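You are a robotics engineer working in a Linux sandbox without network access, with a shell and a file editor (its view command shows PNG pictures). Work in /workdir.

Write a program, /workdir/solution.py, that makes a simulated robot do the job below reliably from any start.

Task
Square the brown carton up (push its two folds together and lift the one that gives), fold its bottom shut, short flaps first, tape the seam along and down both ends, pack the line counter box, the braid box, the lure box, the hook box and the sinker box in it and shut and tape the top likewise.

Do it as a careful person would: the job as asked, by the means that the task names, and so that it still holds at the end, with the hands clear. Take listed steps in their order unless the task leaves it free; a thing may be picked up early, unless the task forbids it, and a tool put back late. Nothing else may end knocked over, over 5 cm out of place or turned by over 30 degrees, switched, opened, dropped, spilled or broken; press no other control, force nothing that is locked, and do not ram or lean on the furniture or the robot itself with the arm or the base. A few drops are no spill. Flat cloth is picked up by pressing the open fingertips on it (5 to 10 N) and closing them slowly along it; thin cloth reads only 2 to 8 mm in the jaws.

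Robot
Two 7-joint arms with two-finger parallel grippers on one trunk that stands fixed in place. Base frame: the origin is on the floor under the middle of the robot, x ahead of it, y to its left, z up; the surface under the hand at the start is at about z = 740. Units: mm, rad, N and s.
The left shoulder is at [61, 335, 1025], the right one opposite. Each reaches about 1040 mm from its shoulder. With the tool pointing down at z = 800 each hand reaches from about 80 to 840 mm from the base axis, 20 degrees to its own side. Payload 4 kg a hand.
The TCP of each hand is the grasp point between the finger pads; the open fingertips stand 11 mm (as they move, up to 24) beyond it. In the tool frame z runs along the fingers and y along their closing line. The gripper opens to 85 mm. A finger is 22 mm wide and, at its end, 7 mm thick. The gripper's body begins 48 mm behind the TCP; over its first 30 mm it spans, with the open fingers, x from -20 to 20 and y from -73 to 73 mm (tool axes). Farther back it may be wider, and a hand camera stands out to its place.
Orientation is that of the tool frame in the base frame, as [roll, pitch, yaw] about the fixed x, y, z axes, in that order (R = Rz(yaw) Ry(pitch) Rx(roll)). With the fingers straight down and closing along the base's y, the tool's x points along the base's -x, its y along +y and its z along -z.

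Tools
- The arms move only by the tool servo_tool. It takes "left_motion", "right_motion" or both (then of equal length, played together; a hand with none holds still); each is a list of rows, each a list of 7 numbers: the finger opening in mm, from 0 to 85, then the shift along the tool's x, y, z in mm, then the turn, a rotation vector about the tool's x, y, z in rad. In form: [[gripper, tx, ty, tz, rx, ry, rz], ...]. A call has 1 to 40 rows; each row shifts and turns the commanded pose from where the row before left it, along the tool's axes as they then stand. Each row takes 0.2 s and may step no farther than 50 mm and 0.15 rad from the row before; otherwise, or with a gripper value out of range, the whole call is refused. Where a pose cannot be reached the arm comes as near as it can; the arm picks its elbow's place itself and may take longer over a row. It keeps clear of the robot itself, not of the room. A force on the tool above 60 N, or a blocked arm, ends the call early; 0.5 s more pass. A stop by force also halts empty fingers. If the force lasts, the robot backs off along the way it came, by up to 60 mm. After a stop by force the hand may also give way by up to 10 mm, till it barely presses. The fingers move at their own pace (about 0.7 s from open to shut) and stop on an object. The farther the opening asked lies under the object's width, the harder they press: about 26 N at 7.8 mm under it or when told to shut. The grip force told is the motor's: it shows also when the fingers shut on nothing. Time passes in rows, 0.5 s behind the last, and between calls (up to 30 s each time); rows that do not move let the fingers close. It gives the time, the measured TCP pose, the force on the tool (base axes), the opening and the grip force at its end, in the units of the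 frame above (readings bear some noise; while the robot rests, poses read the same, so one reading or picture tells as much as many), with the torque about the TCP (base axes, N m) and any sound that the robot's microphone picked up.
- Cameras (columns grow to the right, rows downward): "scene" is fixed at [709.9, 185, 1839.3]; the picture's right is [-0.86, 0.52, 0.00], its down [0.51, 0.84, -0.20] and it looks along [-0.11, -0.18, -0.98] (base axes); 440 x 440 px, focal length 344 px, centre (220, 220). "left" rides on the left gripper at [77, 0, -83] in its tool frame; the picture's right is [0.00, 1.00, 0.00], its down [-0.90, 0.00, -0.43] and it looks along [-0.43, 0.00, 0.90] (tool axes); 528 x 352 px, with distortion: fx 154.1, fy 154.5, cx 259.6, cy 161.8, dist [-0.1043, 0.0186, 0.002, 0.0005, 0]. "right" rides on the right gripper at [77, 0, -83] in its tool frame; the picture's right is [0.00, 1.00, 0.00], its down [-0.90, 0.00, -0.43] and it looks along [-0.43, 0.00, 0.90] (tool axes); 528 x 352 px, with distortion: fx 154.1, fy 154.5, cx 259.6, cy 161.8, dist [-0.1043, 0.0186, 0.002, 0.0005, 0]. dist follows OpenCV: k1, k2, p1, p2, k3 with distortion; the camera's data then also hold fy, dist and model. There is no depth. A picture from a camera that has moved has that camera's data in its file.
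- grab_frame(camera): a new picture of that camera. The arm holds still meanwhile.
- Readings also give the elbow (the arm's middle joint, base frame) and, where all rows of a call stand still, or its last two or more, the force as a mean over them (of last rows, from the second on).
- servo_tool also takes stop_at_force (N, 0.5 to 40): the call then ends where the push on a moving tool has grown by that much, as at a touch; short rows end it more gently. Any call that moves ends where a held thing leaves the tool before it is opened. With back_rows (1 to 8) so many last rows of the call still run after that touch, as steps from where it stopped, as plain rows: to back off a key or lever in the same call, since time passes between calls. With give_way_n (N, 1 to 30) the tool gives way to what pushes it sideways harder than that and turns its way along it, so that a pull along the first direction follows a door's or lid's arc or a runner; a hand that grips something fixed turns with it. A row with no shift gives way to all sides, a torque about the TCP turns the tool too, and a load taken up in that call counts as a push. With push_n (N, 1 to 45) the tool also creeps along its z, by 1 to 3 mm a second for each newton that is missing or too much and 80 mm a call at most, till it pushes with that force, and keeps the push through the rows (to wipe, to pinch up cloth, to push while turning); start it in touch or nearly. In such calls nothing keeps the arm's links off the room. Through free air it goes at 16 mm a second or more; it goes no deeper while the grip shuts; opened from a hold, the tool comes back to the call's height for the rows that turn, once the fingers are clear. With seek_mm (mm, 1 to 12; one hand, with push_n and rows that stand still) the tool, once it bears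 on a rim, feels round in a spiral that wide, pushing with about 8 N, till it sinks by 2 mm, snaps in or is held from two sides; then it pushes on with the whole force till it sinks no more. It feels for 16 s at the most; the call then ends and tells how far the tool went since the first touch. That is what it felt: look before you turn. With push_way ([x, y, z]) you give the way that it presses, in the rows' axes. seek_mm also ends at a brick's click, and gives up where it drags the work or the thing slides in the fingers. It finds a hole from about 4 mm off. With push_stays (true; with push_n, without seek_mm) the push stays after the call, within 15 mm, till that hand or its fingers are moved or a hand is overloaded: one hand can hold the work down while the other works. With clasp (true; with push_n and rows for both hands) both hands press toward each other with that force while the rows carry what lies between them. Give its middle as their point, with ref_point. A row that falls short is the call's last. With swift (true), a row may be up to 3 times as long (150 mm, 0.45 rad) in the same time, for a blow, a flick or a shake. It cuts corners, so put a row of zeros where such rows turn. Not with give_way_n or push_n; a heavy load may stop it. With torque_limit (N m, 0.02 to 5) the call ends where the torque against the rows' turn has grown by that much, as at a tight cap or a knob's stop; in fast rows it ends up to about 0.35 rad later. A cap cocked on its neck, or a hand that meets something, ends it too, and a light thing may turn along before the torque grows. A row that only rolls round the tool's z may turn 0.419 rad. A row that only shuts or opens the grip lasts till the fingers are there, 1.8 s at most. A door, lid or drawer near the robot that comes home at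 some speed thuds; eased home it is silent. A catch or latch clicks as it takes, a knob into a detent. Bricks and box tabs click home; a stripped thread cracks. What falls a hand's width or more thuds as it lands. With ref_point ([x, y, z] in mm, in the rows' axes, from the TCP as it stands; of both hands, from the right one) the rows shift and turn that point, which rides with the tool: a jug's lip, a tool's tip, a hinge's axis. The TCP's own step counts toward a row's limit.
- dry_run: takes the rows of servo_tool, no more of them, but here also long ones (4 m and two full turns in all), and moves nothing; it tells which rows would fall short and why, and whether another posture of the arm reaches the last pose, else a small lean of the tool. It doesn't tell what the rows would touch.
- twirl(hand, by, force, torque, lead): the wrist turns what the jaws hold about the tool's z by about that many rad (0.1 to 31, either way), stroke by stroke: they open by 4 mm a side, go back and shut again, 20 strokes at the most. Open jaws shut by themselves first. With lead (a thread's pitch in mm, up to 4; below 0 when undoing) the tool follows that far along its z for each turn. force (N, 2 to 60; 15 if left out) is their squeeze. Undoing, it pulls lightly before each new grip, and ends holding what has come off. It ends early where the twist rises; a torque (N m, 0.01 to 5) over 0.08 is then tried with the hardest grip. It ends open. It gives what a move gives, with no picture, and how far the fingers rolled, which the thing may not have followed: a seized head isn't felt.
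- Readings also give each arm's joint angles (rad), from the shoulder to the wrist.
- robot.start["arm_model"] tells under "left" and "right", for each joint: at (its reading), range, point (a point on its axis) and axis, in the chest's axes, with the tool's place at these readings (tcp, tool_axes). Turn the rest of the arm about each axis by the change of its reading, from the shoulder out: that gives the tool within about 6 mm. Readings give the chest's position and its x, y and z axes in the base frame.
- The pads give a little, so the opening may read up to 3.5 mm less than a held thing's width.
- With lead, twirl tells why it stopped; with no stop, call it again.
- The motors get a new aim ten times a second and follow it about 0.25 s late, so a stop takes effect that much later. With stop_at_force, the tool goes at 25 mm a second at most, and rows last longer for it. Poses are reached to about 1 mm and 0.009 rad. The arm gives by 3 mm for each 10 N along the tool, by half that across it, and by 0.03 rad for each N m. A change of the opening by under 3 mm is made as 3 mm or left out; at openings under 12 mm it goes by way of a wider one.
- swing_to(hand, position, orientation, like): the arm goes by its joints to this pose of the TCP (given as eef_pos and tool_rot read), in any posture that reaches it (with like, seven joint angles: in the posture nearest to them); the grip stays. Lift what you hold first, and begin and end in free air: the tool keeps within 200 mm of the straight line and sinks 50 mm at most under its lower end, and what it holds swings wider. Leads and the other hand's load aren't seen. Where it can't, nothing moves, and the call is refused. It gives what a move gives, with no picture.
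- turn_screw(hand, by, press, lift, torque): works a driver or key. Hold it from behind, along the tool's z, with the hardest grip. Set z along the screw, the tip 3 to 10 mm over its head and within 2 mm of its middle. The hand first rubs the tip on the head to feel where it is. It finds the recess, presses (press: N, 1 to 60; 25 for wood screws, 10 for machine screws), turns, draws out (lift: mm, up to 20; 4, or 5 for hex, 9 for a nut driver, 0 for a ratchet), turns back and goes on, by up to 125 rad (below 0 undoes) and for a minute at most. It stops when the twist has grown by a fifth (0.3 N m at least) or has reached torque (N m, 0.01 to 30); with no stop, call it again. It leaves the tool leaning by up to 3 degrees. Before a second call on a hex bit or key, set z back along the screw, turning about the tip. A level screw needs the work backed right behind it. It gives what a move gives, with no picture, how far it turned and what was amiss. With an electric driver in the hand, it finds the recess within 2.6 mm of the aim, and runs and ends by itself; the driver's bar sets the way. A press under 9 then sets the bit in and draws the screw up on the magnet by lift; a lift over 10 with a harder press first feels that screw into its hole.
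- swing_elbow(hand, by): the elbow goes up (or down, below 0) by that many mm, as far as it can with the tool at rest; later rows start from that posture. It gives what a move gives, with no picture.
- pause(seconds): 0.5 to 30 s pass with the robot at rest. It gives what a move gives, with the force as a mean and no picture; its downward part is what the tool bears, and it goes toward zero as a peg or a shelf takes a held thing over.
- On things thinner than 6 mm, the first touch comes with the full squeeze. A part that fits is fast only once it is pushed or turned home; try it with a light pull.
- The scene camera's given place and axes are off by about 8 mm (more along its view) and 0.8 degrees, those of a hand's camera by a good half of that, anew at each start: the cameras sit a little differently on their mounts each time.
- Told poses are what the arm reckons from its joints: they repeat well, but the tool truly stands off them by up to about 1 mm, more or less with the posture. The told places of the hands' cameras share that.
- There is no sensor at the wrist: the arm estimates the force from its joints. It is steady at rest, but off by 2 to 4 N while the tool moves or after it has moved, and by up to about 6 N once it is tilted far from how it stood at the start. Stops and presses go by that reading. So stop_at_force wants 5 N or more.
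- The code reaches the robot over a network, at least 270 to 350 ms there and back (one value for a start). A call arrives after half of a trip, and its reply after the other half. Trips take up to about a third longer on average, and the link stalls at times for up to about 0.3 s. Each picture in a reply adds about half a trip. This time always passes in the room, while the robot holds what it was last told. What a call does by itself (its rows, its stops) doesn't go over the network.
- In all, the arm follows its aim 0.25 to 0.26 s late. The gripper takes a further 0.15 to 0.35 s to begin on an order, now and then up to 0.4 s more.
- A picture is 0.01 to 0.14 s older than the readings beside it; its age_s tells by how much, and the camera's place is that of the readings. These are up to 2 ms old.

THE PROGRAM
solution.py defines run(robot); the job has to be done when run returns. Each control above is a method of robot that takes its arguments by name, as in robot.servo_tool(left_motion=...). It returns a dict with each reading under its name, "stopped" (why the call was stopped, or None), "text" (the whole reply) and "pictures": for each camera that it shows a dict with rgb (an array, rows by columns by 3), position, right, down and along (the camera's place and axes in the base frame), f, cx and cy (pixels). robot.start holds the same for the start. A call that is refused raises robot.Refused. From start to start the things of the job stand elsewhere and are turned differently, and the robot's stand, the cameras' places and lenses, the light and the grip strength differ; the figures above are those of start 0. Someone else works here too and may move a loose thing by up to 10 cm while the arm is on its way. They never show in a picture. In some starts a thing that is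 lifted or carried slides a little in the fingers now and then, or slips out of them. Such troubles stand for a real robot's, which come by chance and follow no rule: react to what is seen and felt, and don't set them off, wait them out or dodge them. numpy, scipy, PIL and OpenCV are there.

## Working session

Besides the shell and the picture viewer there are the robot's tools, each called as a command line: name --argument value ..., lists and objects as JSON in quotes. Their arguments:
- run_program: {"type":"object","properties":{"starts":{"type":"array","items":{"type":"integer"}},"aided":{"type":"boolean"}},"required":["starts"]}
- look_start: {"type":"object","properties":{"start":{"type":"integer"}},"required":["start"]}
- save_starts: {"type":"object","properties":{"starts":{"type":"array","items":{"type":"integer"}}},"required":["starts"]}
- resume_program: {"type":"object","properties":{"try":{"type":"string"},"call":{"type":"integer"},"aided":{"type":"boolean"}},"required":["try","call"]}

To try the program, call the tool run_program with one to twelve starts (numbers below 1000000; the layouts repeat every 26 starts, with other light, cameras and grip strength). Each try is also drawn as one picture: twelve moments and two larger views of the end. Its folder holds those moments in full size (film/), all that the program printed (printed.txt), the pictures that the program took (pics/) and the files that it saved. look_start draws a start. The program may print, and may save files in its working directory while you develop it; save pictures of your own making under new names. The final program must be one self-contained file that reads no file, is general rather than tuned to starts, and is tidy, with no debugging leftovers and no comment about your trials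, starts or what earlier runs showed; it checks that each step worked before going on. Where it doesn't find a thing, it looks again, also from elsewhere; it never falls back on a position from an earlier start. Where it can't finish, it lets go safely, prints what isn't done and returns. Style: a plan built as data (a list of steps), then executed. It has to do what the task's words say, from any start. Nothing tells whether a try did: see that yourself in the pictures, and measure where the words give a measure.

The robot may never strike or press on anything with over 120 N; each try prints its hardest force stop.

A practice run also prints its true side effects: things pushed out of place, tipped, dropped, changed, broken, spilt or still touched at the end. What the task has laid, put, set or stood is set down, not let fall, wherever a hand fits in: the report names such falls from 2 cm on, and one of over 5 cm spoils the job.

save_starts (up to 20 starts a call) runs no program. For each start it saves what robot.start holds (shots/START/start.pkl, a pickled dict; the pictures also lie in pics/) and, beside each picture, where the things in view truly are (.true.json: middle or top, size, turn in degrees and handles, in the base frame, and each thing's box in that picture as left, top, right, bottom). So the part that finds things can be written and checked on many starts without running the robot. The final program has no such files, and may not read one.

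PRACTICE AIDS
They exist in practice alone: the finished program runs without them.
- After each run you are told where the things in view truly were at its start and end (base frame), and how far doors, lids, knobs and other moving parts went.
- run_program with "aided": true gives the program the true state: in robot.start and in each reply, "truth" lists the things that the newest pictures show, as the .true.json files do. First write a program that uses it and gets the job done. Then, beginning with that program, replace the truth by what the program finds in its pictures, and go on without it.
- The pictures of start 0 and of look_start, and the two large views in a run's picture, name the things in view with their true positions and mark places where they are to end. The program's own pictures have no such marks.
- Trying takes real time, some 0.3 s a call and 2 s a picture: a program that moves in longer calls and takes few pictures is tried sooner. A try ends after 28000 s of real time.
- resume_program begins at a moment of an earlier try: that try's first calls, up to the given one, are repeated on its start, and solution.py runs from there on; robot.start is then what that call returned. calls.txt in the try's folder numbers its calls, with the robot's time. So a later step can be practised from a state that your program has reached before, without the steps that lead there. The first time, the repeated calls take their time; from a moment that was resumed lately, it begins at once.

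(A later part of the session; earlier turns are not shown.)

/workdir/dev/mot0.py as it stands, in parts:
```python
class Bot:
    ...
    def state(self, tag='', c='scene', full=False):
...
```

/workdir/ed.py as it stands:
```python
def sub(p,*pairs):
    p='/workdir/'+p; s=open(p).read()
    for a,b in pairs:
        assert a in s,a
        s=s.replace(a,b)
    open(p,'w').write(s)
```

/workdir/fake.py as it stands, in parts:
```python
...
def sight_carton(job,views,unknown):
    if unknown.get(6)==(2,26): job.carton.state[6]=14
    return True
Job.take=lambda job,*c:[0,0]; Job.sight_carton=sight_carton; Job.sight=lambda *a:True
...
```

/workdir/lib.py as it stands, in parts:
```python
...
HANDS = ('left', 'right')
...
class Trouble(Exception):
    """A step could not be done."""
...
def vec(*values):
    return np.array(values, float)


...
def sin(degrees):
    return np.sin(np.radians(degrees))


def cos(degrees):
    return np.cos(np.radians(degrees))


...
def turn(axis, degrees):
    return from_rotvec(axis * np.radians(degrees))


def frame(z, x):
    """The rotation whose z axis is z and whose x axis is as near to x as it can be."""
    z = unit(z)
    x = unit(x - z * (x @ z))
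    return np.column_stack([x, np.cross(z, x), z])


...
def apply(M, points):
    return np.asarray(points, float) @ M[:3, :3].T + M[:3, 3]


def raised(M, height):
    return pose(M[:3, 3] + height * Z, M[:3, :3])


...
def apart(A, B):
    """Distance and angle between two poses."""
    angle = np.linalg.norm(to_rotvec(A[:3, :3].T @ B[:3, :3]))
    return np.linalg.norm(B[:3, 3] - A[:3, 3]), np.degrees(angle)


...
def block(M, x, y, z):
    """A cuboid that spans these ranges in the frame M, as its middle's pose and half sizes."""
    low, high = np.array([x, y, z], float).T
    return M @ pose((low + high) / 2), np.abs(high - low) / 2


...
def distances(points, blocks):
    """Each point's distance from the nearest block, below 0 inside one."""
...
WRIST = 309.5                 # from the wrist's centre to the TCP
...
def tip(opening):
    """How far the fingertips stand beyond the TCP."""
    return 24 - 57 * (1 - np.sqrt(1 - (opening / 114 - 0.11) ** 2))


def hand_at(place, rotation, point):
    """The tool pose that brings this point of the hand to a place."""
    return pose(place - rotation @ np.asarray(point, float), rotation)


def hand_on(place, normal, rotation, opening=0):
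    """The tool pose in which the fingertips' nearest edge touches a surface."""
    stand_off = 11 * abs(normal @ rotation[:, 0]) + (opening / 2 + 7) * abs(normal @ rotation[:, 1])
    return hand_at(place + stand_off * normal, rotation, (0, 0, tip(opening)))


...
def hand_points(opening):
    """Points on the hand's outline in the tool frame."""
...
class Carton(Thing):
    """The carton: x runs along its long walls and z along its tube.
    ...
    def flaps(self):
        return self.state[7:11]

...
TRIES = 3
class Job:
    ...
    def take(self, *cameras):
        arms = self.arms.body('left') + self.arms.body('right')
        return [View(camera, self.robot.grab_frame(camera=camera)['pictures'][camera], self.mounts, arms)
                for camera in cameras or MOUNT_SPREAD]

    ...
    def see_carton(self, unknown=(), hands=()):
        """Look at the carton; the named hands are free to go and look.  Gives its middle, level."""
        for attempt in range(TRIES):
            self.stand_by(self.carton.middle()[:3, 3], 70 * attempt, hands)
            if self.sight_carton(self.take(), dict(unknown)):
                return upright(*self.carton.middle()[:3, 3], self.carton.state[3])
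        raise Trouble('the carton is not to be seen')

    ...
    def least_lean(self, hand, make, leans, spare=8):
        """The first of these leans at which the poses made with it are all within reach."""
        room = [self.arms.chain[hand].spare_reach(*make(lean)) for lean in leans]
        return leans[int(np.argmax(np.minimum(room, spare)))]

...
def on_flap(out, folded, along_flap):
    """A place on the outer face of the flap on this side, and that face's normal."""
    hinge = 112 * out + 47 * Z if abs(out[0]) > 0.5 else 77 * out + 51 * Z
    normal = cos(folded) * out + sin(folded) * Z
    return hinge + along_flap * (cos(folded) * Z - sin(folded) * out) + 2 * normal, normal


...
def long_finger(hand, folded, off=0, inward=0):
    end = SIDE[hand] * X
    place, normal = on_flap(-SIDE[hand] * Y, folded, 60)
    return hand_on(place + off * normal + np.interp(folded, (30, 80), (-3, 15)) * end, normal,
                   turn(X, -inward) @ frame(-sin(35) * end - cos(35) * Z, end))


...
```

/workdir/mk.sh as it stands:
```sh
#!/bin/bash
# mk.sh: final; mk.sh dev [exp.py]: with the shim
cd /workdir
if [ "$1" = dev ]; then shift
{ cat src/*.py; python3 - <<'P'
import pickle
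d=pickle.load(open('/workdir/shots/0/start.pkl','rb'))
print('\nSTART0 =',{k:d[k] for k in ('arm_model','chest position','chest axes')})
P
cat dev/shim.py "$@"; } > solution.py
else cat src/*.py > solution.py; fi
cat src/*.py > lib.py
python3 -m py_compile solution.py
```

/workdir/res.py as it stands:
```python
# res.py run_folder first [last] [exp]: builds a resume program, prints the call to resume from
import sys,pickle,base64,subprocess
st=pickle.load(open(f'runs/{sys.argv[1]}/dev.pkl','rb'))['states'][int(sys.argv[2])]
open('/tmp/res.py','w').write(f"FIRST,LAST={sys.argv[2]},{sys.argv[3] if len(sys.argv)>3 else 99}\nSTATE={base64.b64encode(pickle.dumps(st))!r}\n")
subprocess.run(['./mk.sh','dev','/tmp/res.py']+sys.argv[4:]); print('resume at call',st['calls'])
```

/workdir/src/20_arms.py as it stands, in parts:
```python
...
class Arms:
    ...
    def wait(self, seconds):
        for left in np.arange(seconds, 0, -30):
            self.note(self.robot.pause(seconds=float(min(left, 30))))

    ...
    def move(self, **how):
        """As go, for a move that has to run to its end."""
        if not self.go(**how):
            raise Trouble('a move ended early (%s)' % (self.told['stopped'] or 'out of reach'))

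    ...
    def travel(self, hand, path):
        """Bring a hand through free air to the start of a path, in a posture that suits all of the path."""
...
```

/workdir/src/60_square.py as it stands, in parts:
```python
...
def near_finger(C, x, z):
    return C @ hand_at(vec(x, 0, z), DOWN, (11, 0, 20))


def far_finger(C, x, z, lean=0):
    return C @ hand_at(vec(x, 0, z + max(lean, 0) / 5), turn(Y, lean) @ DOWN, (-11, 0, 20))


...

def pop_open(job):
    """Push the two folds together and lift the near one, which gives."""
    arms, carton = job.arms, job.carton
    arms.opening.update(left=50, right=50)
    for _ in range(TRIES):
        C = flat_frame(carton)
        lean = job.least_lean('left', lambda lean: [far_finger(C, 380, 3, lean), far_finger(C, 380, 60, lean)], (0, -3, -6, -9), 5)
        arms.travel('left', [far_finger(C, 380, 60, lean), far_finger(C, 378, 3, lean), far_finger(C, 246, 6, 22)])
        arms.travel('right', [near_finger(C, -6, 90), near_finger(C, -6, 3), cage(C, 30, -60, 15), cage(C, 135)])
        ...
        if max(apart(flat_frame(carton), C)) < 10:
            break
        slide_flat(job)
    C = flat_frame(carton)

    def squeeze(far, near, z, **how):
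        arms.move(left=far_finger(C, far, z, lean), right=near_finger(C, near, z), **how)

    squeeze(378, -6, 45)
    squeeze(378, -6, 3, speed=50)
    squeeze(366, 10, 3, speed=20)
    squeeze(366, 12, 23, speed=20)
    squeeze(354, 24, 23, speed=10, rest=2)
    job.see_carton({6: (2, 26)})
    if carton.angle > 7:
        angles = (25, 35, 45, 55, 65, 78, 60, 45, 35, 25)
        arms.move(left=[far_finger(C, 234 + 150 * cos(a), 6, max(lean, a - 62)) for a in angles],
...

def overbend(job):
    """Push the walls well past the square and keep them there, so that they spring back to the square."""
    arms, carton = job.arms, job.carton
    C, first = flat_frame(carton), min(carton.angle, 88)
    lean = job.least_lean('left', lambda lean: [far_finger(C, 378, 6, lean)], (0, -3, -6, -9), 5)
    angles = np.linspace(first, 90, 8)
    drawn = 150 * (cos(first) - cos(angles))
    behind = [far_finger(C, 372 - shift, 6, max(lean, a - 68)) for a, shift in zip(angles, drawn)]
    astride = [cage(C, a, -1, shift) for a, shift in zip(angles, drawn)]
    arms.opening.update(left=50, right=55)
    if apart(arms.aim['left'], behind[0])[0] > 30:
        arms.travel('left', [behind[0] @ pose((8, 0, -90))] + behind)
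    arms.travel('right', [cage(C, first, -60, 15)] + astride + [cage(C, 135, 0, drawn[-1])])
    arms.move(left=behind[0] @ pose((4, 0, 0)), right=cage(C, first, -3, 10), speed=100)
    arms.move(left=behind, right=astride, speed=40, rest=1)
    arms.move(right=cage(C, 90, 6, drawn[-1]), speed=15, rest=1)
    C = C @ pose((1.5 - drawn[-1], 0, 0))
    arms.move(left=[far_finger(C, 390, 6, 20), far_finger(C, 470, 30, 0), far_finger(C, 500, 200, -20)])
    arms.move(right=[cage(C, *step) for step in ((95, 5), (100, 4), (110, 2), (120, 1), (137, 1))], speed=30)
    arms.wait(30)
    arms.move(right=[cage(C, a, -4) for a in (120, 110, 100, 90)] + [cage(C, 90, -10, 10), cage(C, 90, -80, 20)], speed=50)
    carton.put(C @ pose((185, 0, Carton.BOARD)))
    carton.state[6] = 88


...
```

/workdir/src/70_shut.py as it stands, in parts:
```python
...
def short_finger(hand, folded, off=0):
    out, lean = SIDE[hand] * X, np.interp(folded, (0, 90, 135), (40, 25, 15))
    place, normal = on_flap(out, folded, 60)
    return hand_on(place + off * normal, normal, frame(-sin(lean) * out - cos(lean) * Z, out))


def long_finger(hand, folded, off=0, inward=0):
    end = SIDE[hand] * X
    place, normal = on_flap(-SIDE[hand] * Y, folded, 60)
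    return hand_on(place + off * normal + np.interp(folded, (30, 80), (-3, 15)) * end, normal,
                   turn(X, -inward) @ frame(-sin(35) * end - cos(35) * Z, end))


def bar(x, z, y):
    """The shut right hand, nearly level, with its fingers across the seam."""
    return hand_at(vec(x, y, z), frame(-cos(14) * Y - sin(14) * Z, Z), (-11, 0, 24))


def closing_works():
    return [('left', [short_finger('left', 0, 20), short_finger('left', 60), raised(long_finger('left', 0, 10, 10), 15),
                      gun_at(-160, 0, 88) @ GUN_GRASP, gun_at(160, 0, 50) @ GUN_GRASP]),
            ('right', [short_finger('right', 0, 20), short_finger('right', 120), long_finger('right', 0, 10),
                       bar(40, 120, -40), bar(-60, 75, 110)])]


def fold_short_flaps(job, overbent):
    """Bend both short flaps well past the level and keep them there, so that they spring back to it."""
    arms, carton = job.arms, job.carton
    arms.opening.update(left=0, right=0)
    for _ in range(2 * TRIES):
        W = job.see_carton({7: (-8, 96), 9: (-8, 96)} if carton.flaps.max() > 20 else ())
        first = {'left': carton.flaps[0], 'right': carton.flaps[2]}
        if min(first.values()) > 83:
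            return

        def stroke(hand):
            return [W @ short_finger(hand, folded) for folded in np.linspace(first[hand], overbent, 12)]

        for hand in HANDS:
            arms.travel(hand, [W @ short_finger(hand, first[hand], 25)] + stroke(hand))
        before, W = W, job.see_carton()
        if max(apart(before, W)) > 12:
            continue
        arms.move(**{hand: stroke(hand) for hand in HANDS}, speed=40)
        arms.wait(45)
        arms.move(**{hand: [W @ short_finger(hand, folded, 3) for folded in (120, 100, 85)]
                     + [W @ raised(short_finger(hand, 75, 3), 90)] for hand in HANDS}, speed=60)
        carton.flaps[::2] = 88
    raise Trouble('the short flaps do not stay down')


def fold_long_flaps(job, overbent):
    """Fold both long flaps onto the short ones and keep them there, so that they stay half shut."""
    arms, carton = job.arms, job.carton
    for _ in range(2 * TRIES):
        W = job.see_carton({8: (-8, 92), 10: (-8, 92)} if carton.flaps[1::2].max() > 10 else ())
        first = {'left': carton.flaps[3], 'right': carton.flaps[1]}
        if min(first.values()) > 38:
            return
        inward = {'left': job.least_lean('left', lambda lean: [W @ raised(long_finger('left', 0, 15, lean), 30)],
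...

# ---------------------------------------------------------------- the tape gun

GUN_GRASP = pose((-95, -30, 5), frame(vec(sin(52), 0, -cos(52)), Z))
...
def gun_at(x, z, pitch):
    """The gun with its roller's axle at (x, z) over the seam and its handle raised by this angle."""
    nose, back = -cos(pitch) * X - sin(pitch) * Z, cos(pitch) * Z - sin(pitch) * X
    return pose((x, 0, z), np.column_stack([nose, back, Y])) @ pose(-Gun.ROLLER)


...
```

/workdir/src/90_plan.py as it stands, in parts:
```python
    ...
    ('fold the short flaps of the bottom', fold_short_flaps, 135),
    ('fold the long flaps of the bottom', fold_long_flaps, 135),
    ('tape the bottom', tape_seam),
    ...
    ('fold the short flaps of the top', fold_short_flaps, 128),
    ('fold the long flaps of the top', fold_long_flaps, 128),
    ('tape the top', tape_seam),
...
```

View /workdir/runs/032_start4/film.png

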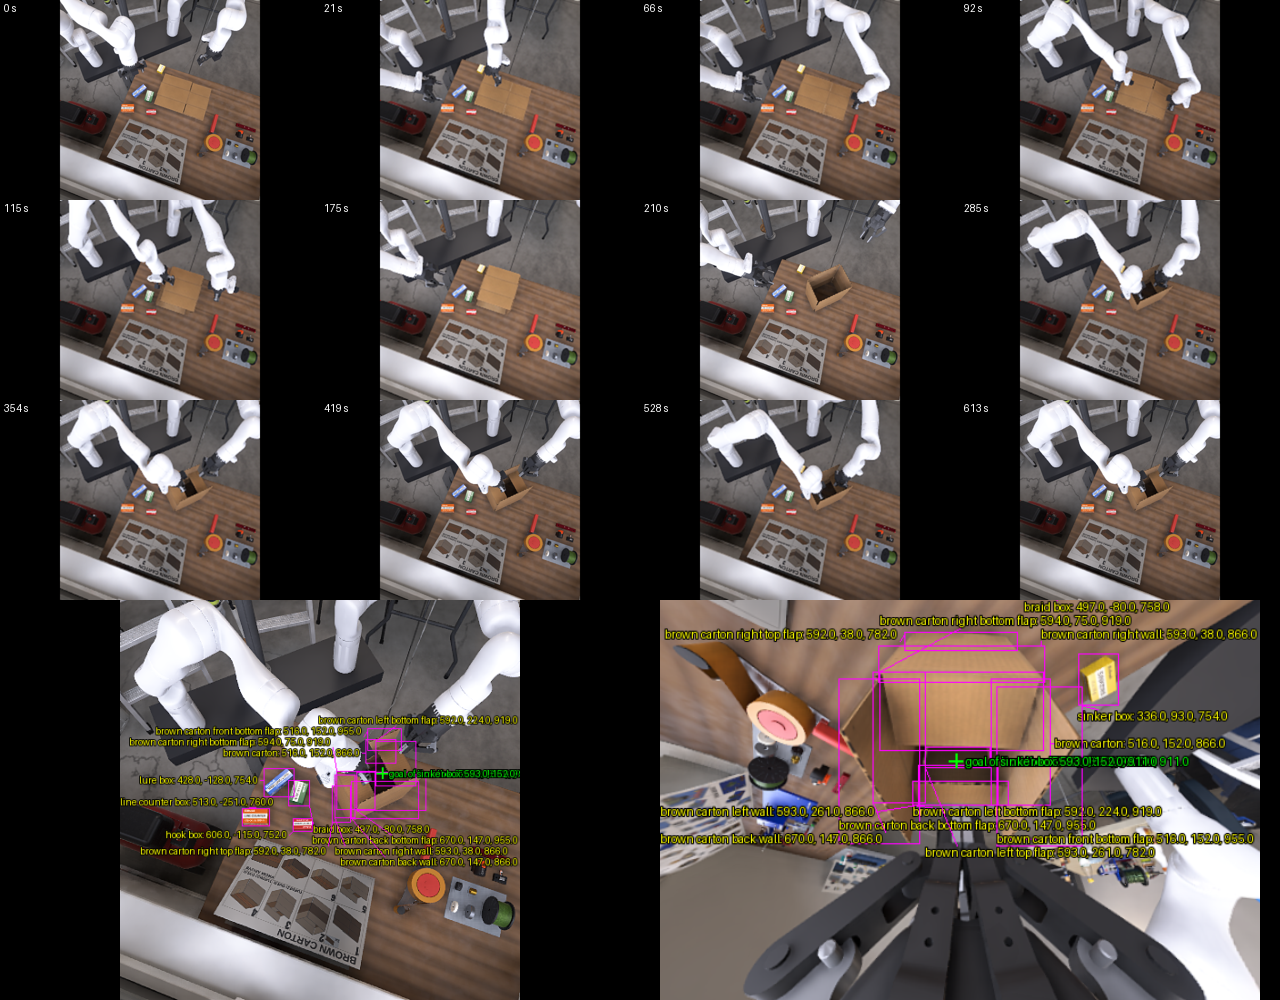

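```bash
cd /workdir && cat dev/e14.py && cut -c1-200 runs/019_start4/printed.txt | head -50; cut -c1-200 runs/018_start4/printed.txt | head -30
```

```text
def run(robot):
    b=Bot(robot); b.grip={'left':0,'right':0}
    W=work_frame(b,'start')
    def fr(s): print(s,*[f"{h[0]} F {(W[:3,:3].T@b.r[h+'_force']).round(1)}" for h in ('left','right')],end=' ')
    def long(s,beta,off=0):
        o=-s*Y; lam=35; R=frame(-sd(lam)*s*X-cd(lam)*Z,x=s*X)
        p,n=on_flap(o,beta,58); return W@touch(p+off*n+s*X*np.interp(beta,[30,80],[-3,15]),n,R)
    def both(B,off=0,up=0,**k): b.go(left=[shifted(long(1,a,off),up*Z) for a in B],right=[shifted(long(-1,a,off),up*Z) for a in B],**k)
    both([0],20,60); both([0],12); fr('free')
    for B in ([0,10,20,30],[45,60],[75,85],[90],[94],[98]):
        both(B,v=8,hold=2); fr(B[-1]); show(b,'')
    both([93],v=8)
    for k in range(3):
        b.r=robot.pause(seconds=30); fr('held'); b.r=robot.pause(seconds=30); fr('held')
        both([80,65,50,35],3,v=10); show(b,'rel')
        if k<2: both([50,65,80,93],v=10)
    both([35],3,100)
start c [602. 114. 866.] ex [ 0.09  1.   -0.  ] ey [ 0. -0.  1.] al 88.9 lb=80 rb=80 
free l F [-0.1 -1.2  1.9] r F [-1.9  0.9 -0.4] 30 l F [  1.8 -21.8   1.6] r F [-6.1 22.6  1.9]  c [602. 120. 868.] ex [0.08 1.   0.  ] ey [-0.03  0.    1.  ] al 89.9 bb=20 fb=20 lb=81 rb=81 
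 t 269.7 stopped in row 8 (right hand): the arm was blocked (hand on something   l: p [664. 133. 991.] e [29.   0.6 15.5] F [ 6.1 -0.8  4.2] g 0.0 r: p [536. 112. 989.] e [-31.7  16.7  14. ] F [-5.9 -
60 l F [-0.3 -6.1  4.2] r F [-3.4  5.6  1.9]  c [600. 124. 866.] ex [-0.  1.  0.] ey [ 0. -0.  1.] al 89.9 bb=24 bt=2 fb=25 lb=84 rb=83 
85 l F [-2.3 -4.   7.1] r F [-1.3  1.9  4. ]  c [598. 118. 866.] ex [-0.11  0.99  0.  ] ey [ 0. -0.  1.] al 92.4 bb=82 fb=82 lb=90 rb=90 
90 l F [-1.6 -2.5  7.5] r F [0.8 2.1 3.2]  c [598. 118. 866.] ex [-0.11  0.99  0.  ] ey [ 0. -0.  1.] al 92.4 bb=87 fb=87 lb=90 rb=90 
94 l F [-1.7 -3.   9. ] r F [-0.2  3.7  4.9]  c [598. 118. 866.] ex [-0.11  0.99  0.  ] ey [ 0. -0.  1.] al 92.4 bb=90 fb=90 lb=90 rb=90 
98 l F [-1.5 -3.1 14. ] r F [-2.9  2.6  8.8]  c [599. 118. 866.] ex [-0.11  0.99  0.  ] ey [-0. -0.  1.] al 92.4 bb=90 fb=90 lb=90 rb=90 
held l F [-1.5 -1.6  8.5] r F [-0.8  3.2  3.3] held l F [-1.5 -1.7  8.5] r F [-0.8  2.9  3.3] rel c [598. 119. 866.] ex [-0.12  0.99  0.  ] ey [ 0. -0.  1.] al 90.5 bb=53 fb=53 lb=88 rb=88 
held l F [-1.5 -3.   8.3] r F [-1.5  0.8  4.6] held l F [-1.5 -2.9  8.3] r F [-1.5  0.9  4.6] rel c [598. 118. 866.] ex [-0.12  0.99  0.  ] ey [ 0. -0.  1.] al 89.7 bb=53 fb=53 lb=87 rb=87 
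held l F [-3.  -3.3  9.9] r F [-2.6  3.2  5.5] held l F [-2.7 -3.  10. ] r F [-2.5  3.   5.5] rel c [598. 117. 866.] ex [-0.12  0.99  0.  ] ey [ 0. -0.  1.] al 89.7 bb=53 fb=53 lb=87 rb=87 
start c [602. 113. 866.] ex [0.08 1.   0.  ] ey [-0. -0.  1.] al 88.3  
30 l F [ 4. -2.  2.] r F [-7. -0. -1.]  c [602. 113. 866.] ex [0.08 1.   0.  ] ey [ 0. -0.  1.] al 89.0 lb=29 rb=28 
60 l F [ 1. -1.  5.] r F [-6.  0.  3.]  c [601. 113. 866.] ex [0.08 1.   0.  ] ey [ 0. -0.  1.] al 89.0 lb=59 rb=59 
90 l F [1. 0. 6.] r F [-4.  1.  2.]  c [602. 113. 866.] ex [0.08 1.   0.  ] ey [ 0. -0.  1.] al 89.0 lb=88 rb=87 
120 l F [ 1. -1.  6.] r F [-2. -1.  4.]  c [602. 113. 866.] ex [0.08 1.   0.  ] ey [ 0. -0.  1.] al 89.0 lb=118 rb=117 
135 l F [-1. -1.  5.] r F [-1. -0.  3.]  c [601. 113. 866.] ex [0.08 1.   0.  ] ey [ 0. -0.  1.] al 89.0 lb=132 rb=132 
held l F [-1. -1.  4.] r F [-1. -0.  2.] free c [601. 113. 866.] ex [0.08 1.   0.  ] ey [ 0. -0.  1.] al 88.9 lb=80 rb=80 
```

```bash
cd /workdir && cat > /tmp/c.py <<'E'
import sys; sys.path.insert(0,'/workdir')
from lib import *
def body(M,g):
    half=g/2
    return [block(M, (-40, 40), (-40, 40), (-WRIST - 45, -90)), block(M, (-56, 99), (-22, 22), (-116, -80)), block(M,(40,84),(-47,47),(-162,-140)),
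                block(M, (-18, 18), (-63-g/9, 63+g/9), (-85, -45)), block(M, (-18, 18), (-min(half+48,73), min(half+48,73)), (-45, -18)),block(M,(-11,11),(-half-9,half+9),(-18,tip(g)))]
def hold(z,lean,side): return hand_at(vec(0,-45,z),turn(X,-lean)@turn(Y,side)@frame(-Z,-Y),(0,0,tip(85)))
def fing(a,R,x=0):
    p,n=on_flap(Y,a,58); return hand_on(p+x*X,n,R)
for name,R in [('old%d'%i,turn(X,-i)@frame(sin(35)*X-cos(35)*Z,-X)) for i in (0,20,35)]+[('up%d,%d'%(i,s),turn(Y,-s)@turn(X,-i)@frame(-Z,-Y)) for i in (40,50) for s in (15,30)]:
    out=[]
    for lean in (0,10,20):
        H=hold(40,lean,8)
        out.append(round(min(min(distances(apply(fing(a,R),hand_points(0)),body(H,85)).min(),distances(apply(H,hand_points(85)),body(fing(a,R),0)).min()) for a in (30,50,70,93))))
    # against the left finger on the far flap
    o2=[round(min(min(distances(apply(fing(93,R,-15),hand_points(0)),body(long_finger('left',a,0,i),0)).min(),distances(apply(long_finger('left',a,0,i),hand_points(0)),body(fing(93,R,-15),0)).min()) for a in (30,50,70,93))) for i in (0,15)]
    print(name,out,o2)
E
python /tmp/c.py
```

```text
old0 [-8, -12, -13] [20, 19]
old20 [1, -4, -11] [25, 24]
old35 [7, 4, -7] [27, 26]
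up40,15 [24, 6, -7] [18, 13]
up40,30 [26, 8, -8] [26, 21]
up50,15 [32, 14, -2] [21, 15]
up50,30 [31, 16, -2] [28, 25]
```

```bash
cd /workdir && python - <<'E'
from ed import sub
s=open('src/70_shut.py').read()
i=s.index("def long_finger("); j=s.index("def bar(")
s=s[:i]+'''def near_flap_finger(folded, off=0):
    place, normal = on_flap(Y, folded, 58)
    return hand_on(place + off * normal - 8 * X, normal, turn(Y, -30) @ turn(X, -50) @ frame(-Z, -Y))


def far_flap_finger(folded, off=0, lean=0):
    place, normal = on_flap(-Y, folded, 60)
    return hand_on(place + off * normal + np.interp(folded, (30, 80), (-3, 15)) * X, normal,
                   turn(X, -lean) @ frame(-sin(35) * X - cos(35) * Z, X))


def on_short_flaps(off, lean):
    """The open left hand by the far wall, with a fingertip on each short flap."""
    return hand_at(vec(0, -45, 41), turn(X, -lean) @ turn(Y, 8) @ frame(-Z, -Y), (0, 0, tip(85) + off))


'''+s[j:]
i=s.index("def closing_works("); j=s.index("# ---------------------------------------------------------------- the tape gun")
s=s[:i]+'''def closing_works():
    return [('left', [short_finger('left', 0, 20), short_finger('left', 60), on_short_flaps(105, 10),
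                      raised(far_flap_finger(0, 15, 10), 30), gun_at(-160, 0, 88) @ GUN_GRASP, gun_at(160, 0, 50) @ GUN_GRASP]),
            ('right', [short_finger('right', 0, 20), short_finger('right', 120), near_flap_finger(0, 15),
                       near_flap_finger(90), bar(40, 120, -40), bar(-60, 75, 110)])]


def fold_short_flaps(job, overbent):
    """Bend both short flaps well past the level, so that they spring back to near it."""
    arms, carton = job.arms, job.carton
    arms.opening.update(left=0, right=0)
    W = job.see_carton()
    for _ in range(2 * TRIES):
        first = {'left': carton.flaps[0], 'right': carton.flaps[2]}
        if min(first.values()) > 70:
            return

        def stroke(hand):
            return [W @ short_finger(hand, folded) for folded in np.linspace(first[hand], overbent, 12)]

        for hand in HANDS:
            arms.travel(hand, [W @ short_finger(hand, first[hand], 25)] + stroke(hand))
        before, W = W, job.see_carton()
        if max(apart(before, W)) > 12:
            continue
        arms.move(**{hand: stroke(hand) for hand in HANDS}, speed=40)
        arms.wait(20)
        arms.move(**{hand: [W @ short_finger(hand, folded, 3) for folded in (120, 100, 80)]
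                     + [W @ raised(short_finger(hand, 70, 3), 85)] for hand in HANDS}, speed=60)
        carton.flaps[::2] = 78
        W = job.see_carton({7: (-8, 96), 9: (-8, 96)})
    raise Trouble('the short flaps do not stay down')


def fold_long_flaps(job):
    """Fold both long flaps and keep them shut for a while, so that they stay half shut.

    The short flaps stand up a little and would bar the first long one, so the left hand holds them down meanwhile.
    """
    arms, carton = job.arms, job.carton
    W = job.see_carton()
    for _ in range(2 * TRIES):
        near, far = carton.flaps[1::2]
        if min(near, far) > 35:
            return
        lean = job.least_lean('left', lambda lean: [W @ on_short_flaps(105, lean)], (0, 4, 7, 10))
        hold = far < 20

        def near_stroke():
            return [W @ near_flap_finger(folded) for folded in np.linspace(near, 94, 9)]

        arms.opening.update(left=85, right=0)
        if hold:
            arms.travel('left', [W @ on_short_flaps(off, lean) for off in (105, 0)])
        arms.travel('right', [W @ near_flap_finger(near, 25)] + near_stroke())
        before, W = W, job.see_carton()
        if max(apart(before, W)) > 12:
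            continue
        if hold:
            arms.move(left=[W @ on_short_flaps(off, lean) for off in (60, 0)], speed=50, rest=1)
        arms.move(right=near_stroke(), speed=30, rest=1)
        if hold:
            arms.move(left=W @ on_short_flaps(105, lean))
        carton.flaps[:3] = 90
        W = job.see_carton()
        lean = job.least_lean('left', lambda lean: [W @ raised(far_flap_finger(0, 15, lean), 30)], (0, 5, 10, 15))
        stroke = [W @ far_flap_finger(far, 12, lean)] + [W @ far_flap_finger(a, 0, lean) for a in np.linspace(far, 93, 9)]
        arms.opening['left'] = 0
        arms.travel('left', [raised(stroke[0], 40)] + stroke)
        arms.move(left=stroke, speed=30)
        arms.wait(45)
        arms.move(left=[W @ far_flap_finger(a, 3, lean) for a in (80, 65, 50, 38)] + [W @ raised(far_flap_finger(38, 3, lean), 50)],
                  right=[W @ near_flap_finger(a, 3) for a in (80, 65, 50, 38)] + [W @ near_flap_finger(38, 50)], speed=50)
        carton.flaps[:] = 87, 50, 87, 50
        W = job.see_carton({8: (-8, 92), 10: (-8, 92)})
    raise Trouble('the long flaps do not fold')


'''+s[j:]
open('src/70_shut.py','w').write(s)
sub('src/90_plan.py',("fold_long_flaps, 135","fold_long_flaps"),("fold_long_flaps, 128","fold_long_flaps"))
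s=open('src/60_square.py').read()
i=s.index("    squeeze(378, -6, 45)"); j=s.index("def overbend(")
s=s[:i]+'''    def lift(angles):
        arms.move(left=[far_finger(C, 234 + 150 * cos(a), 6, max(lean, a - 62)) for a in angles],
                  right=[near_finger(C, 8, 150 * sin(a) - 8) for a in angles], speed=40, rest=2)

    squeeze(378, -6, 45)
    squeeze(378, -6, 3, speed=50)
    squeeze(366, 10, 3, speed=20)
    squeeze(366, 12, 23, speed=20)
    squeeze(354 - harder, 24 + harder, 23, speed=10, rest=2)
    lift((25, 35))
    carton.state[6] = 35
    if job.sight_carton(job.take(), {6: (3, 47)}) and carton.angle > 25:
        lift((45, 55, 65, 78, 60, 45, 35, 25))
        arms.move(right=[near_finger(C, 0, 70), near_finger(C, 0, 160)], left=far_finger(C, 378, 6, lean))
        carton.state[6] = 26
    else:
        squeeze(366, 10, 3, speed=20)
        squeeze(378, -6, 3, speed=20)
        squeeze(378, -6, 60)
        carton.state[6] = 2


'''+s[j:]
open('src/60_square.py','w').write(s)
sub('src/60_square.py',("def pop_open(job):","def pop_open(job, harder):"),("""    for _ in range(2 * TRIES):
        if job.carton.angle < 12:
            pop_open(job)""","""    for attempt in range(2 * TRIES):
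        if job.carton.angle < 12:
            pop_open(job, min(4 * attempt, 12))"""))
sub('fake.py',("    if unknown.get(6)==(2,26): job.carton.state[6]=14\n",""))
E
cat > lg.sh <<'E'
# lg.sh run from_step [to_step]: the log without the noise
awk -v a=$2 -v b=${3:-99} '/^====/{s=$2} s>=a&&s<=b' runs/$1/log.txt | grep -v ' swing \| servo see_carton\| servo park\| servo look_round\|^  File\|^    ' | sed 's/ servo / /; s/ g0.0 / /g; s/; the commanded.*//; s/fold_short_flaps\|fold_long_flaps/fold/' | cut -c1-${W:-170}
E
./mk.sh dev; OMP_NUM_THREADS=1 python fake.py 4 2; python res.py 032_start4 5
```

```text
4 slide [0. 0. 0.] r11 gun [0. 0. 0.] [590. 140.  90.] [590. 140.  90.] sw 39 12s
2 slide [-1. 41. 30.] r6 gun [ 0.  0. 21.] [640.  50.  95.] [650.  50.  90.] sw 33 14s
resume at call 84
```

resume_program --try "032_start4" --call 84 --aided true

```text
start 4: the program ran to its end; ended at 306 s after 37 calls; force stops 0; side effects: pc carton front bottom is still touched; pc carton back bottom is still touched; picture: runs/033_start4/film.png
truly, at the start (base frame, mm): line counter box middle [513.0, -251.0, 760.0], turned 64.0 degrees; brown carton inside top [619.0, 230.0, 818.0], turned -135.0 degrees; braid box middle [497.0, -80.0, 758.0], turned -42.0 degrees; lure box middle [428.0, -128.0, 754.0], turned 106.0 degrees; hook box middle [606.0, -115.0, 752.0], turned -115.0 degrees; sinker box middle [336.0, 93.0, 754.0], turned 129.0 degrees; brown carton left bottom flap middle [615.0, 283.0, 748.0], turned to 0.0 degrees (shut 90.0, open 0.0); brown carton front bottom flap middle [588.0, 261.0, 742.0], turned to 0.0 degrees (shut 90.0, open 0.0); brown carton back bottom flap middle [482.0, 155.0, 751.0], turned to 0.0 degrees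 (shut 90.0, open 0.0); brown carton left wall middle [675.0, 223.0, 748.0], turned to 2.0 degrees (shut 90.0, open 0.0); brown carton back wall middle [545.0, 92.0, 751.0], turned to 178.0 degrees (shut 90.0, open 0.0); brown carton left top flap middle [735.0, 163.0, 748.0], turned to 0.0 degrees (shut 90.0, open 0.0); brown carton front top flap middle [713.0, 135.0, 742.0], turned to 0.0 degrees (shut 90.0, open 0.0); brown carton back top flap middle [607.0, 29.0, 751.0], turned to 0.0 degrees (shut 90.0, open 0.0)
truly, at the end (base frame, mm): brown carton middle [564.0, 150.0, 865.0], turned -79.0 degrees; line counter box middle [513.0, -251.0, 760.0], turned 64.0 degrees; brown carton inside top [638.0, 165.0, 911.0], turned -79.0 degrees; braid box middle [497.0, -80.0, 758.0], turned -42.0 degrees; lure box middle [428.0, -128.0, 754.0], turned 106.0 degrees; hook box middle [606.0, -115.0, 752.0], turned -115.0 degrees; sinker box middle [336.0, 93.0, 754.0], turned 129.0 degrees; brown carton back bottom flap middle [697.0, 178.0, 953.0], turned to 25.5 degrees (shut 90.0, open 0.0); brown carton front bottom flap middle [565.0, 151.0, 953.0], turned to 4.8 degrees (shut 90.0, open 0.0); brown carton left bottom flap middle [624.0, 238.0, 917.0], turned to 84.4 degrees (shut 90.0, open 0.0); brown carton back wall middle [715.0, 182.0, 868.0], turned to 89.7 degrees (shut 90.0, open 0.0); brown carton right bottom flap middle [652.0, 93.0, 918.0], turned to 82.6 degrees (shut 90.0, open 0.0); brown carton right wall middle [661.0, 56.0, 866.0], turned to 90.3 degrees (shut 90.0, open 0.0); brown carton left wall middle [618.0, 276.0, 866.0], turned to 90.3 degrees (shut 90.0, open 0.0); brown carton front top flap middle [575.0, 153.0, 777.0], turned to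 13.0 degrees (shut 90.0, open 0.0); brown carton back top flap middle [717.0, 182.0, 779.0], turned to -0.4 degrees (shut 90.0, open 0.0)
truly, parts that move: brown carton left bottom flap turns from 90 (shut) to 0 (open) degrees: 0 at the start, 0 to 135.2 on the way, 84.4 at the end; brown carton front bottom flap turns from 90 (shut) to 0 (open) degrees: 0 at the start, 0 to 4.8 on the way, 4.8 at the end; brown carton back bottom flap turns from 90 (shut) to 0 (open) degrees: 0 at the start, -2.5 to 25.6 on the way, 25.5 at the end; brown carton left wall turns from 90 (shut) to 0 (open) degrees: 2 at the start, 2 to 135 on the way, 90.3 at the end; brown carton back wall turns from 90 (shut) to 0 (open) degrees: 178 at the start, 45 to 178 on the way, 89.7 at the end; brown carton left top flap turns from 90 (shut) to 0 (open) degrees: 0 at the start, 0 to 0 on the way, -0 at the end; brown carton front top flap turns from 90 (shut) to 0 (open) degrees: 0 at the start, -0.1 to 13 on the way, 13 at the end; brown carton back top flap turns from 90 (shut) to 0 (open) degrees: 0 at the start, -0.4 to 2.6 on the way, -0.4 at the end
bad carton look 5 step 6
FAILED step 6 Trouble('a move ended early (stopped in row 31 (left hand): the arm was blocked; the commanded pose is now the measured one)')
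```

```bash
cd /workdir && bash lg.sh 033_start4 5
```

```text
==== 5 fold the short flaps of the bottom
  SEE carton #0  0s a0.51  592 149 90 | 86 1 -1 -2 1 err [ 1.9  0.6  0.4] | -0 1 -1 -2 2 tilt 0 
93 229s fold R 594 -16 991 F 1 -2 -1 
  SEE carton #1  0s a0.56  593 148 90 | 87 1 2 0 -1 err [ 1.4 -0.3 -0.2] | 0 1 2 0 -1 tilt 0 
97 237s fold L 594 214 903 F 0 -1 4 R 593 82 905 F -1 0 3 
98 258s pause fold L 593 216 902 F -0 -2 3 R 593 82 904 F -1 0 2 
99 262s fold L 594 217 1046 F -1 -2 3 R 594 79 1045 F -1 -2 -1 
  SEE carton #2  2s a0.54  594 148 90 | 89 81 3 78 -0 err [ 0.9 -0.3  0.1] | 1 -0 3 -1 0 tilt 0 
==== 6 fold the long flaps of the bottom
  SEE carton #3  0s a0.55  594 148 90 | 89 81 3 79 -0 err [ 0.9 -0.2  0.1] | 1 -1 3 0 0 tilt 0 
107 272s fold L 639 164 1022 F -1 -0 2 g85.1 
109 278s fold R 467 132 990 F 1 -1 1 
  SEE carton #4  0s a0.55  592 148 90 | 88 82 1 78 -2 err [ 0.3  0.9  0.1] | -0 -0 1 -1 -2 tilt 0 
113 284s fold L 638 149 918 F 1 0 3 g85.1 
114 289s fold R 556 133 940 F -1 -3 0 
115 291s fold L 637 164 1022 F -1 1 3 g85.1 
  SEE carton #5  2s a0.53  658 157 98 | 87 86 88 79 -1 err [ 0.2  0.   0.4] | -0 -0 86 0 0 tilt 0 BAD
120 298s fold L 753 181 1036 F 1 -1 2 
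121 306s fold L 700 194 981 F 4 2 7 STOP stopped in row 31 (left hand): the arm was blocked
Traceback (most recent call last):
<run_path>.Trouble: a move ended early (stopped in row 31 (left hand): the arm was blocked
```

View /workdir/runs/033_start4/film.png

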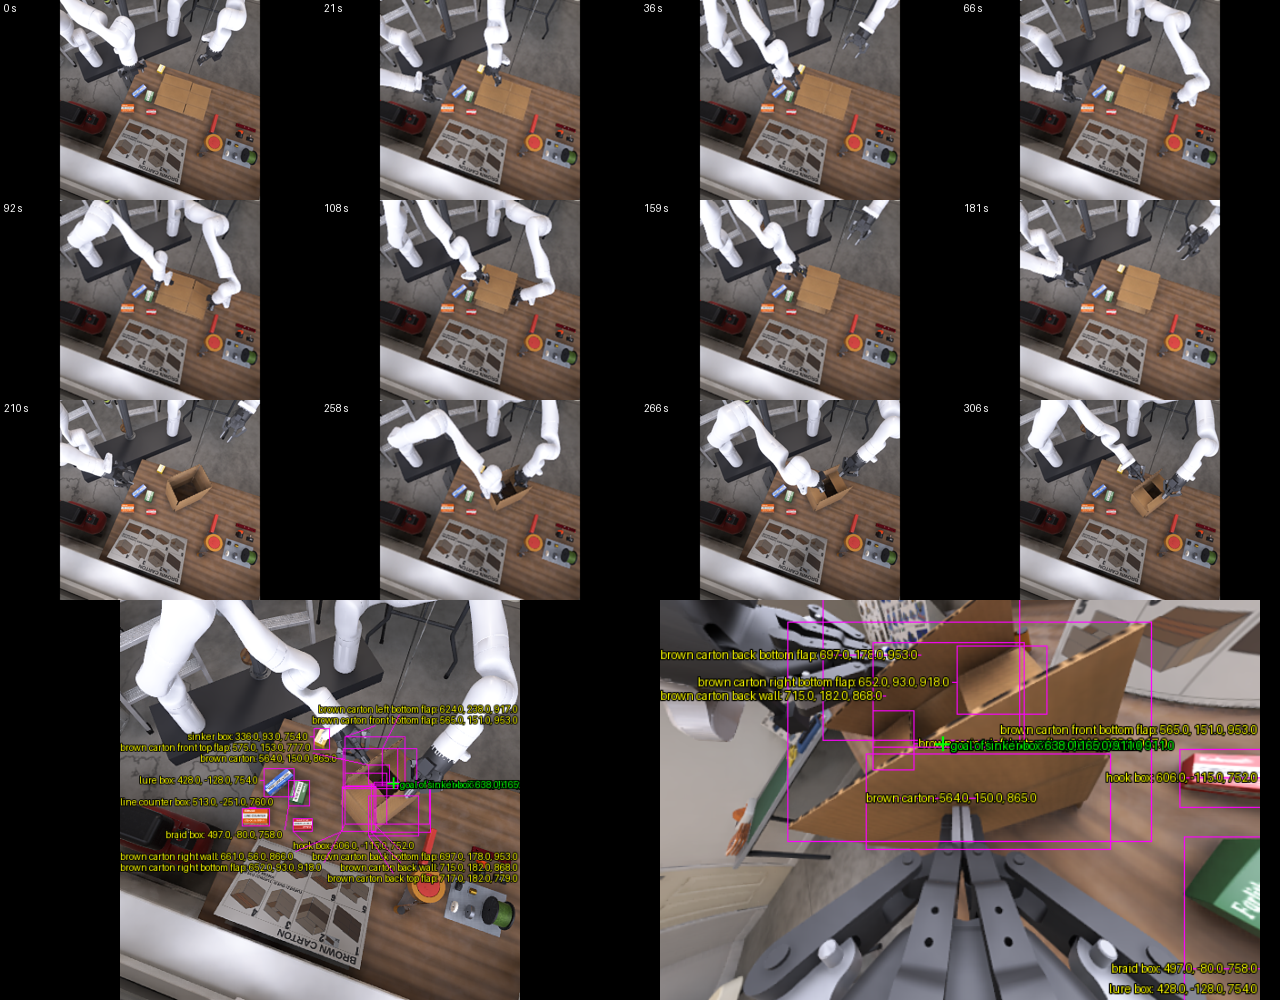

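```bash
cd /workdir && python - <<'E'
from ed import sub
s=open('src/70_shut.py').read()
i=s.index("def near_flap_finger("); j=s.index("def far_flap_finger(")
s=s[:i]+'''def near_flap_finger(folded, off=0):
    """The right hand bears on the flap's edge at first: a level push would slide the light carton away."""
    R = turn(Y, -25) @ turn(X, -25) @ frame(-Z, -Y)
    if folded < 60:
        return hand_at(on_flap(Y, folded, Carton.FLAP)[0] - 55 * X, R, (0, 0, tip(0) + off))
    place, normal = on_flap(Y, folded, 64)
    return hand_on(place + off * normal - 55 * X, normal, R)


'''+s[j:]
open('src/70_shut.py','w').write(s)
sub('src/70_shut.py',("vec(0, -45, 41)","vec(0, -45, 30)"),("turn(Y, 8) @ frame(-Z, -Y), (0, 0, tip(85) + off)","turn(Y, 6) @ frame(-Z, -Y), (0, 0, tip(85) + off)"),
 ("on_short_flaps(105","on_short_flaps(112"),("for off in (105, 0)","for off in (112, 0)"),("np.linspace(near, 94, 9)]","np.linspace(near, 97, 12)]"),
 ("near_flap_finger(near, 25)] + near_stroke()","near_flap_finger(near, 25)] + near_stroke()"),
 ("""[W @ near_flap_finger(a, 3) for a in (80, 65, 50, 38)] + [W @ near_flap_finger(38, 50)]""","""[W @ near_flap_finger(a, 5) for a in (80, 65, 50, 38)] + [W @ near_flap_finger(38, 50)]"""),
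 ("        carton.flaps[:3] = 90\n        W = job.see_carton()\n","        carton.flaps[:3] = 90\n        W = job.see_carton({8: (-8, 92)})\n        if carton.flaps[1] < 70:\n            arms.move(right=raised(arms.aim['right'], 100))\n            W = job.see_carton({8: (-8, 92)})\n            continue\n"))
s=open('/tmp/c.py').read()
s=s[:s.index('def hold')]+'''
def gap(A,g,B,h): return min(distances(apply(A,hand_points(g)),body(B,h)).min(),distances(apply(B,hand_points(h)),body(A,g)).min())
for lean in (0,10): print([round(min(gap(on_short_flaps(o,lean),85,near_flap_finger(a),0) for o in ((0,) if a<97 else (0,40,80,112)))) for a in (0,30,55,70,97)],[round(gap(far_flap_finger(a,0,lean*1.5),0,near_flap_finger(97),0)) for a in (50,93)])
'''
open('/tmp/c.py','w').write(s)
E
./mk.sh dev; python /tmp/c.py; grep -n blocked runs/033_start4/log.txt | cut -c1-250 | head -2;  python res.py 033_start4 6 6
```

```text
[70, 42, 23, 26, 20] [52, 55]
[56, 28, 19, 19, 16] [47, 54]
22:121 306s servo fold_long_flaps L 700 194 981 F 4 2 7 g0.0 STOP stopped in row 31 (left hand): the arm was blocked; the commanded pose is now the measured
32:<run_path>.Trouble: a move ended early (stopped in row 31 (left hand): the arm was blocked; the commanded pose is now the measured one)
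resume at call 102
```

resume_program --try "033_start4" --call 102 --aided true

```text
start 4: the program ran to its end; ended at 354 s after 25 calls; force stops 0; side effects: none; picture: runs/034_start4/film.png
truly, at the start (base frame, mm): line counter box middle [513.0, -251.0, 760.0], turned 64.0 degrees; brown carton inside top [619.0, 230.0, 818.0], turned -135.0 degrees; braid box middle [497.0, -80.0, 758.0], turned -42.0 degrees; lure box middle [428.0, -128.0, 754.0], turned 106.0 degrees; hook box middle [606.0, -115.0, 752.0], turned -115.0 degrees; sinker box middle [336.0, 93.0, 754.0], turned 129.0 degrees; brown carton left bottom flap middle [615.0, 283.0, 748.0], turned to 0.0 degrees (shut 90.0, open 0.0); brown carton front bottom flap middle [588.0, 261.0, 742.0], turned to 0.0 degrees (shut 90.0, open 0.0); brown carton back bottom flap middle [482.0, 155.0, 751.0], turned to 0.0 degrees (shut 90.0, open 0.0); brown carton left wall middle [675.0, 223.0, 748.0], turned to 2.0 degrees (shut 90.0, open 0.0); brown carton back wall middle [545.0, 92.0, 751.0], turned to 178.0 degrees (shut 90.0, open 0.0); brown carton left top flap middle [735.0, 163.0, 748.0], turned to 0.0 degrees (shut 90.0, open 0.0); brown carton front top flap middle [713.0, 135.0, 742.0], turned to 0.0 degrees (shut 90.0, open 0.0); brown carton back top flap middle [607.0, 29.0, 751.0], turned to 0.0 degrees (shut 90.0, open 0.0)
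truly, at the end (base frame, mm): brown carton middle [507.0, 145.0, 866.0], turned -83.0 degrees; line counter box middle [513.0, -251.0, 760.0], turned 64.0 degrees; brown carton inside top [583.0, 154.0, 911.0], turned -83.0 degrees; braid box middle [497.0, -80.0, 758.0], turned -42.0 degrees; lure box middle [428.0, -128.0, 754.0], turned 106.0 degrees; hook box middle [606.0, -115.0, 752.0], turned -115.0 degrees; sinker box middle [336.0, 93.0, 754.0], turned 129.0 degrees; brown carton back bottom flap middle [630.0, 159.0, 940.0], turned to 52.3 degrees (shut 90.0, open 0.0); brown carton front bottom flap middle [537.0, 148.0, 940.0], turned to 53.0 degrees (shut 90.0, open 0.0); brown carton right bottom flap middle [592.0, 81.0, 915.0], turned to 87.3 degrees (shut 90.0, open 0.0); brown carton left bottom flap middle [575.0, 227.0, 915.0], turned to 87.2 degrees (shut 90.0, open 0.0); brown carton back wall middle [660.0, 163.0, 866.0], turned to 89.9 degrees (shut 90.0, open 0.0); brown carton right wall middle [596.0, 43.0, 866.0], turned to 90.1 degrees (shut 90.0, open 0.0); brown carton left wall middle [571.0, 265.0, 866.0], turned to 90.1 degrees (shut 90.0, open 0.0); brown carton back top flap middle [659.0, 163.0, 778.0], turned to 1.6 degrees (shut 90.0, open 0.0); brown carton right top flap middle [596.0, 43.0, 782.0], turned to -0.0 degrees (shut 90.0, open 0.0)
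truly, parts that move: brown carton left bottom flap turns from 90 (shut) to 0 (open) degrees: 0 at the start, 0 to 135.2 on the way, 87.2 at the end; brown carton front bottom flap turns from 90 (shut) to 0 (open) degrees: 0 at the start, 0 to 90.3 on the way, 53 at the end; brown carton back bottom flap turns from 90 (shut) to 0 (open) degrees: 0 at the start, -0.7 to 89 on the way, 52.3 at the end; brown carton left wall turns from 90 (shut) to 0 (open) degrees: 2 at the start, 2 to 91 on the way, 90.1 at the end; brown carton back wall turns from 90 (shut) to 0 (open) degrees: 178 at the start, 89 to 178 on the way, 89.9 at the end; brown carton left top flap turns from 90 (shut) to 0 (open) degrees: 0 at the start, 0 to 0 on the way, -0 at the end; brown carton front top flap turns from 90 (shut) to 0 (open) degrees: 0 at the start, 0 to 4 on the way, 1.5 at the end; brown carton back top flap turns from 90 (shut) to 0 (open) degrees: 0 at the start, 0 to 4.1 on the way, 1.6 at the end
done 6
```

```bash
cd /workdir; bash lg.sh 034_start4 5; python res.py 034_start4 7
```

```text
==== 6 fold the long flaps of the bottom
  SEE carton #0  1s a0.55  594 148 90 | 89 81 3 79 -1 err [ 0.9 -0.2  0.1] | 0 -1 3 -0 0 tilt 0 
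107 269s fold L 638 161 1018 F 1 2 2 g84.8 
109 273s fold R 498 74 1033 F 0 -3 -2 
  SEE carton #1  0s a0.57  593 147 90 | 88 82 3 78 -2 err [-0.   0.6  0.1] | 0 -0 3 -1 -1 tilt 0 
113 279s fold L 638 148 907 F 2 1 4 g85.1 
114 285s fold R 572 83 944 F 1 -1 5 
115 287s fold L 638 160 1019 F 0 1 1 g84.8 
  SEE carton #2  2s a0.50  598 148 90 | 87 90 91 90 -1 err [-0.3  1.2 -0.1] | -0 1 1 0 -1 tilt 0 
120 294s fold L 697 158 1036 F 1 -2 2 
121 302s fold L 616 173 953 F 0 -1 18 
122 332s pause fold L 615 174 945 F 1 -3 7 R 571 84 943 F 0 1 4 
123 348s pause fold L 615 174 945 F 2 -3 7 R 571 84 943 F 0 1 4 
124 352s fold L 649 161 1042 F -0 -2 2 R 535 64 1038 F 0 -2 -2 
  SEE carton #3  3s a0.65  584 153 97 | 90 89 53 86 51 err [-0.8 -0.5  0.3] | 0 2 -0 -1 -1 tilt 0 
resume at call 127
```

```bash
cd /workdir && python - <<'E'
from ed import sub
sub('src/70_shut.py',("place + off * normal + np.interp(folded, (30, 80), (-3, 15)) * X, normal,\n                   turn","place + off * normal - 25 * X, normal, turn"))
E
python res.py 034_start4 7
```

```text
resume at call 127
```

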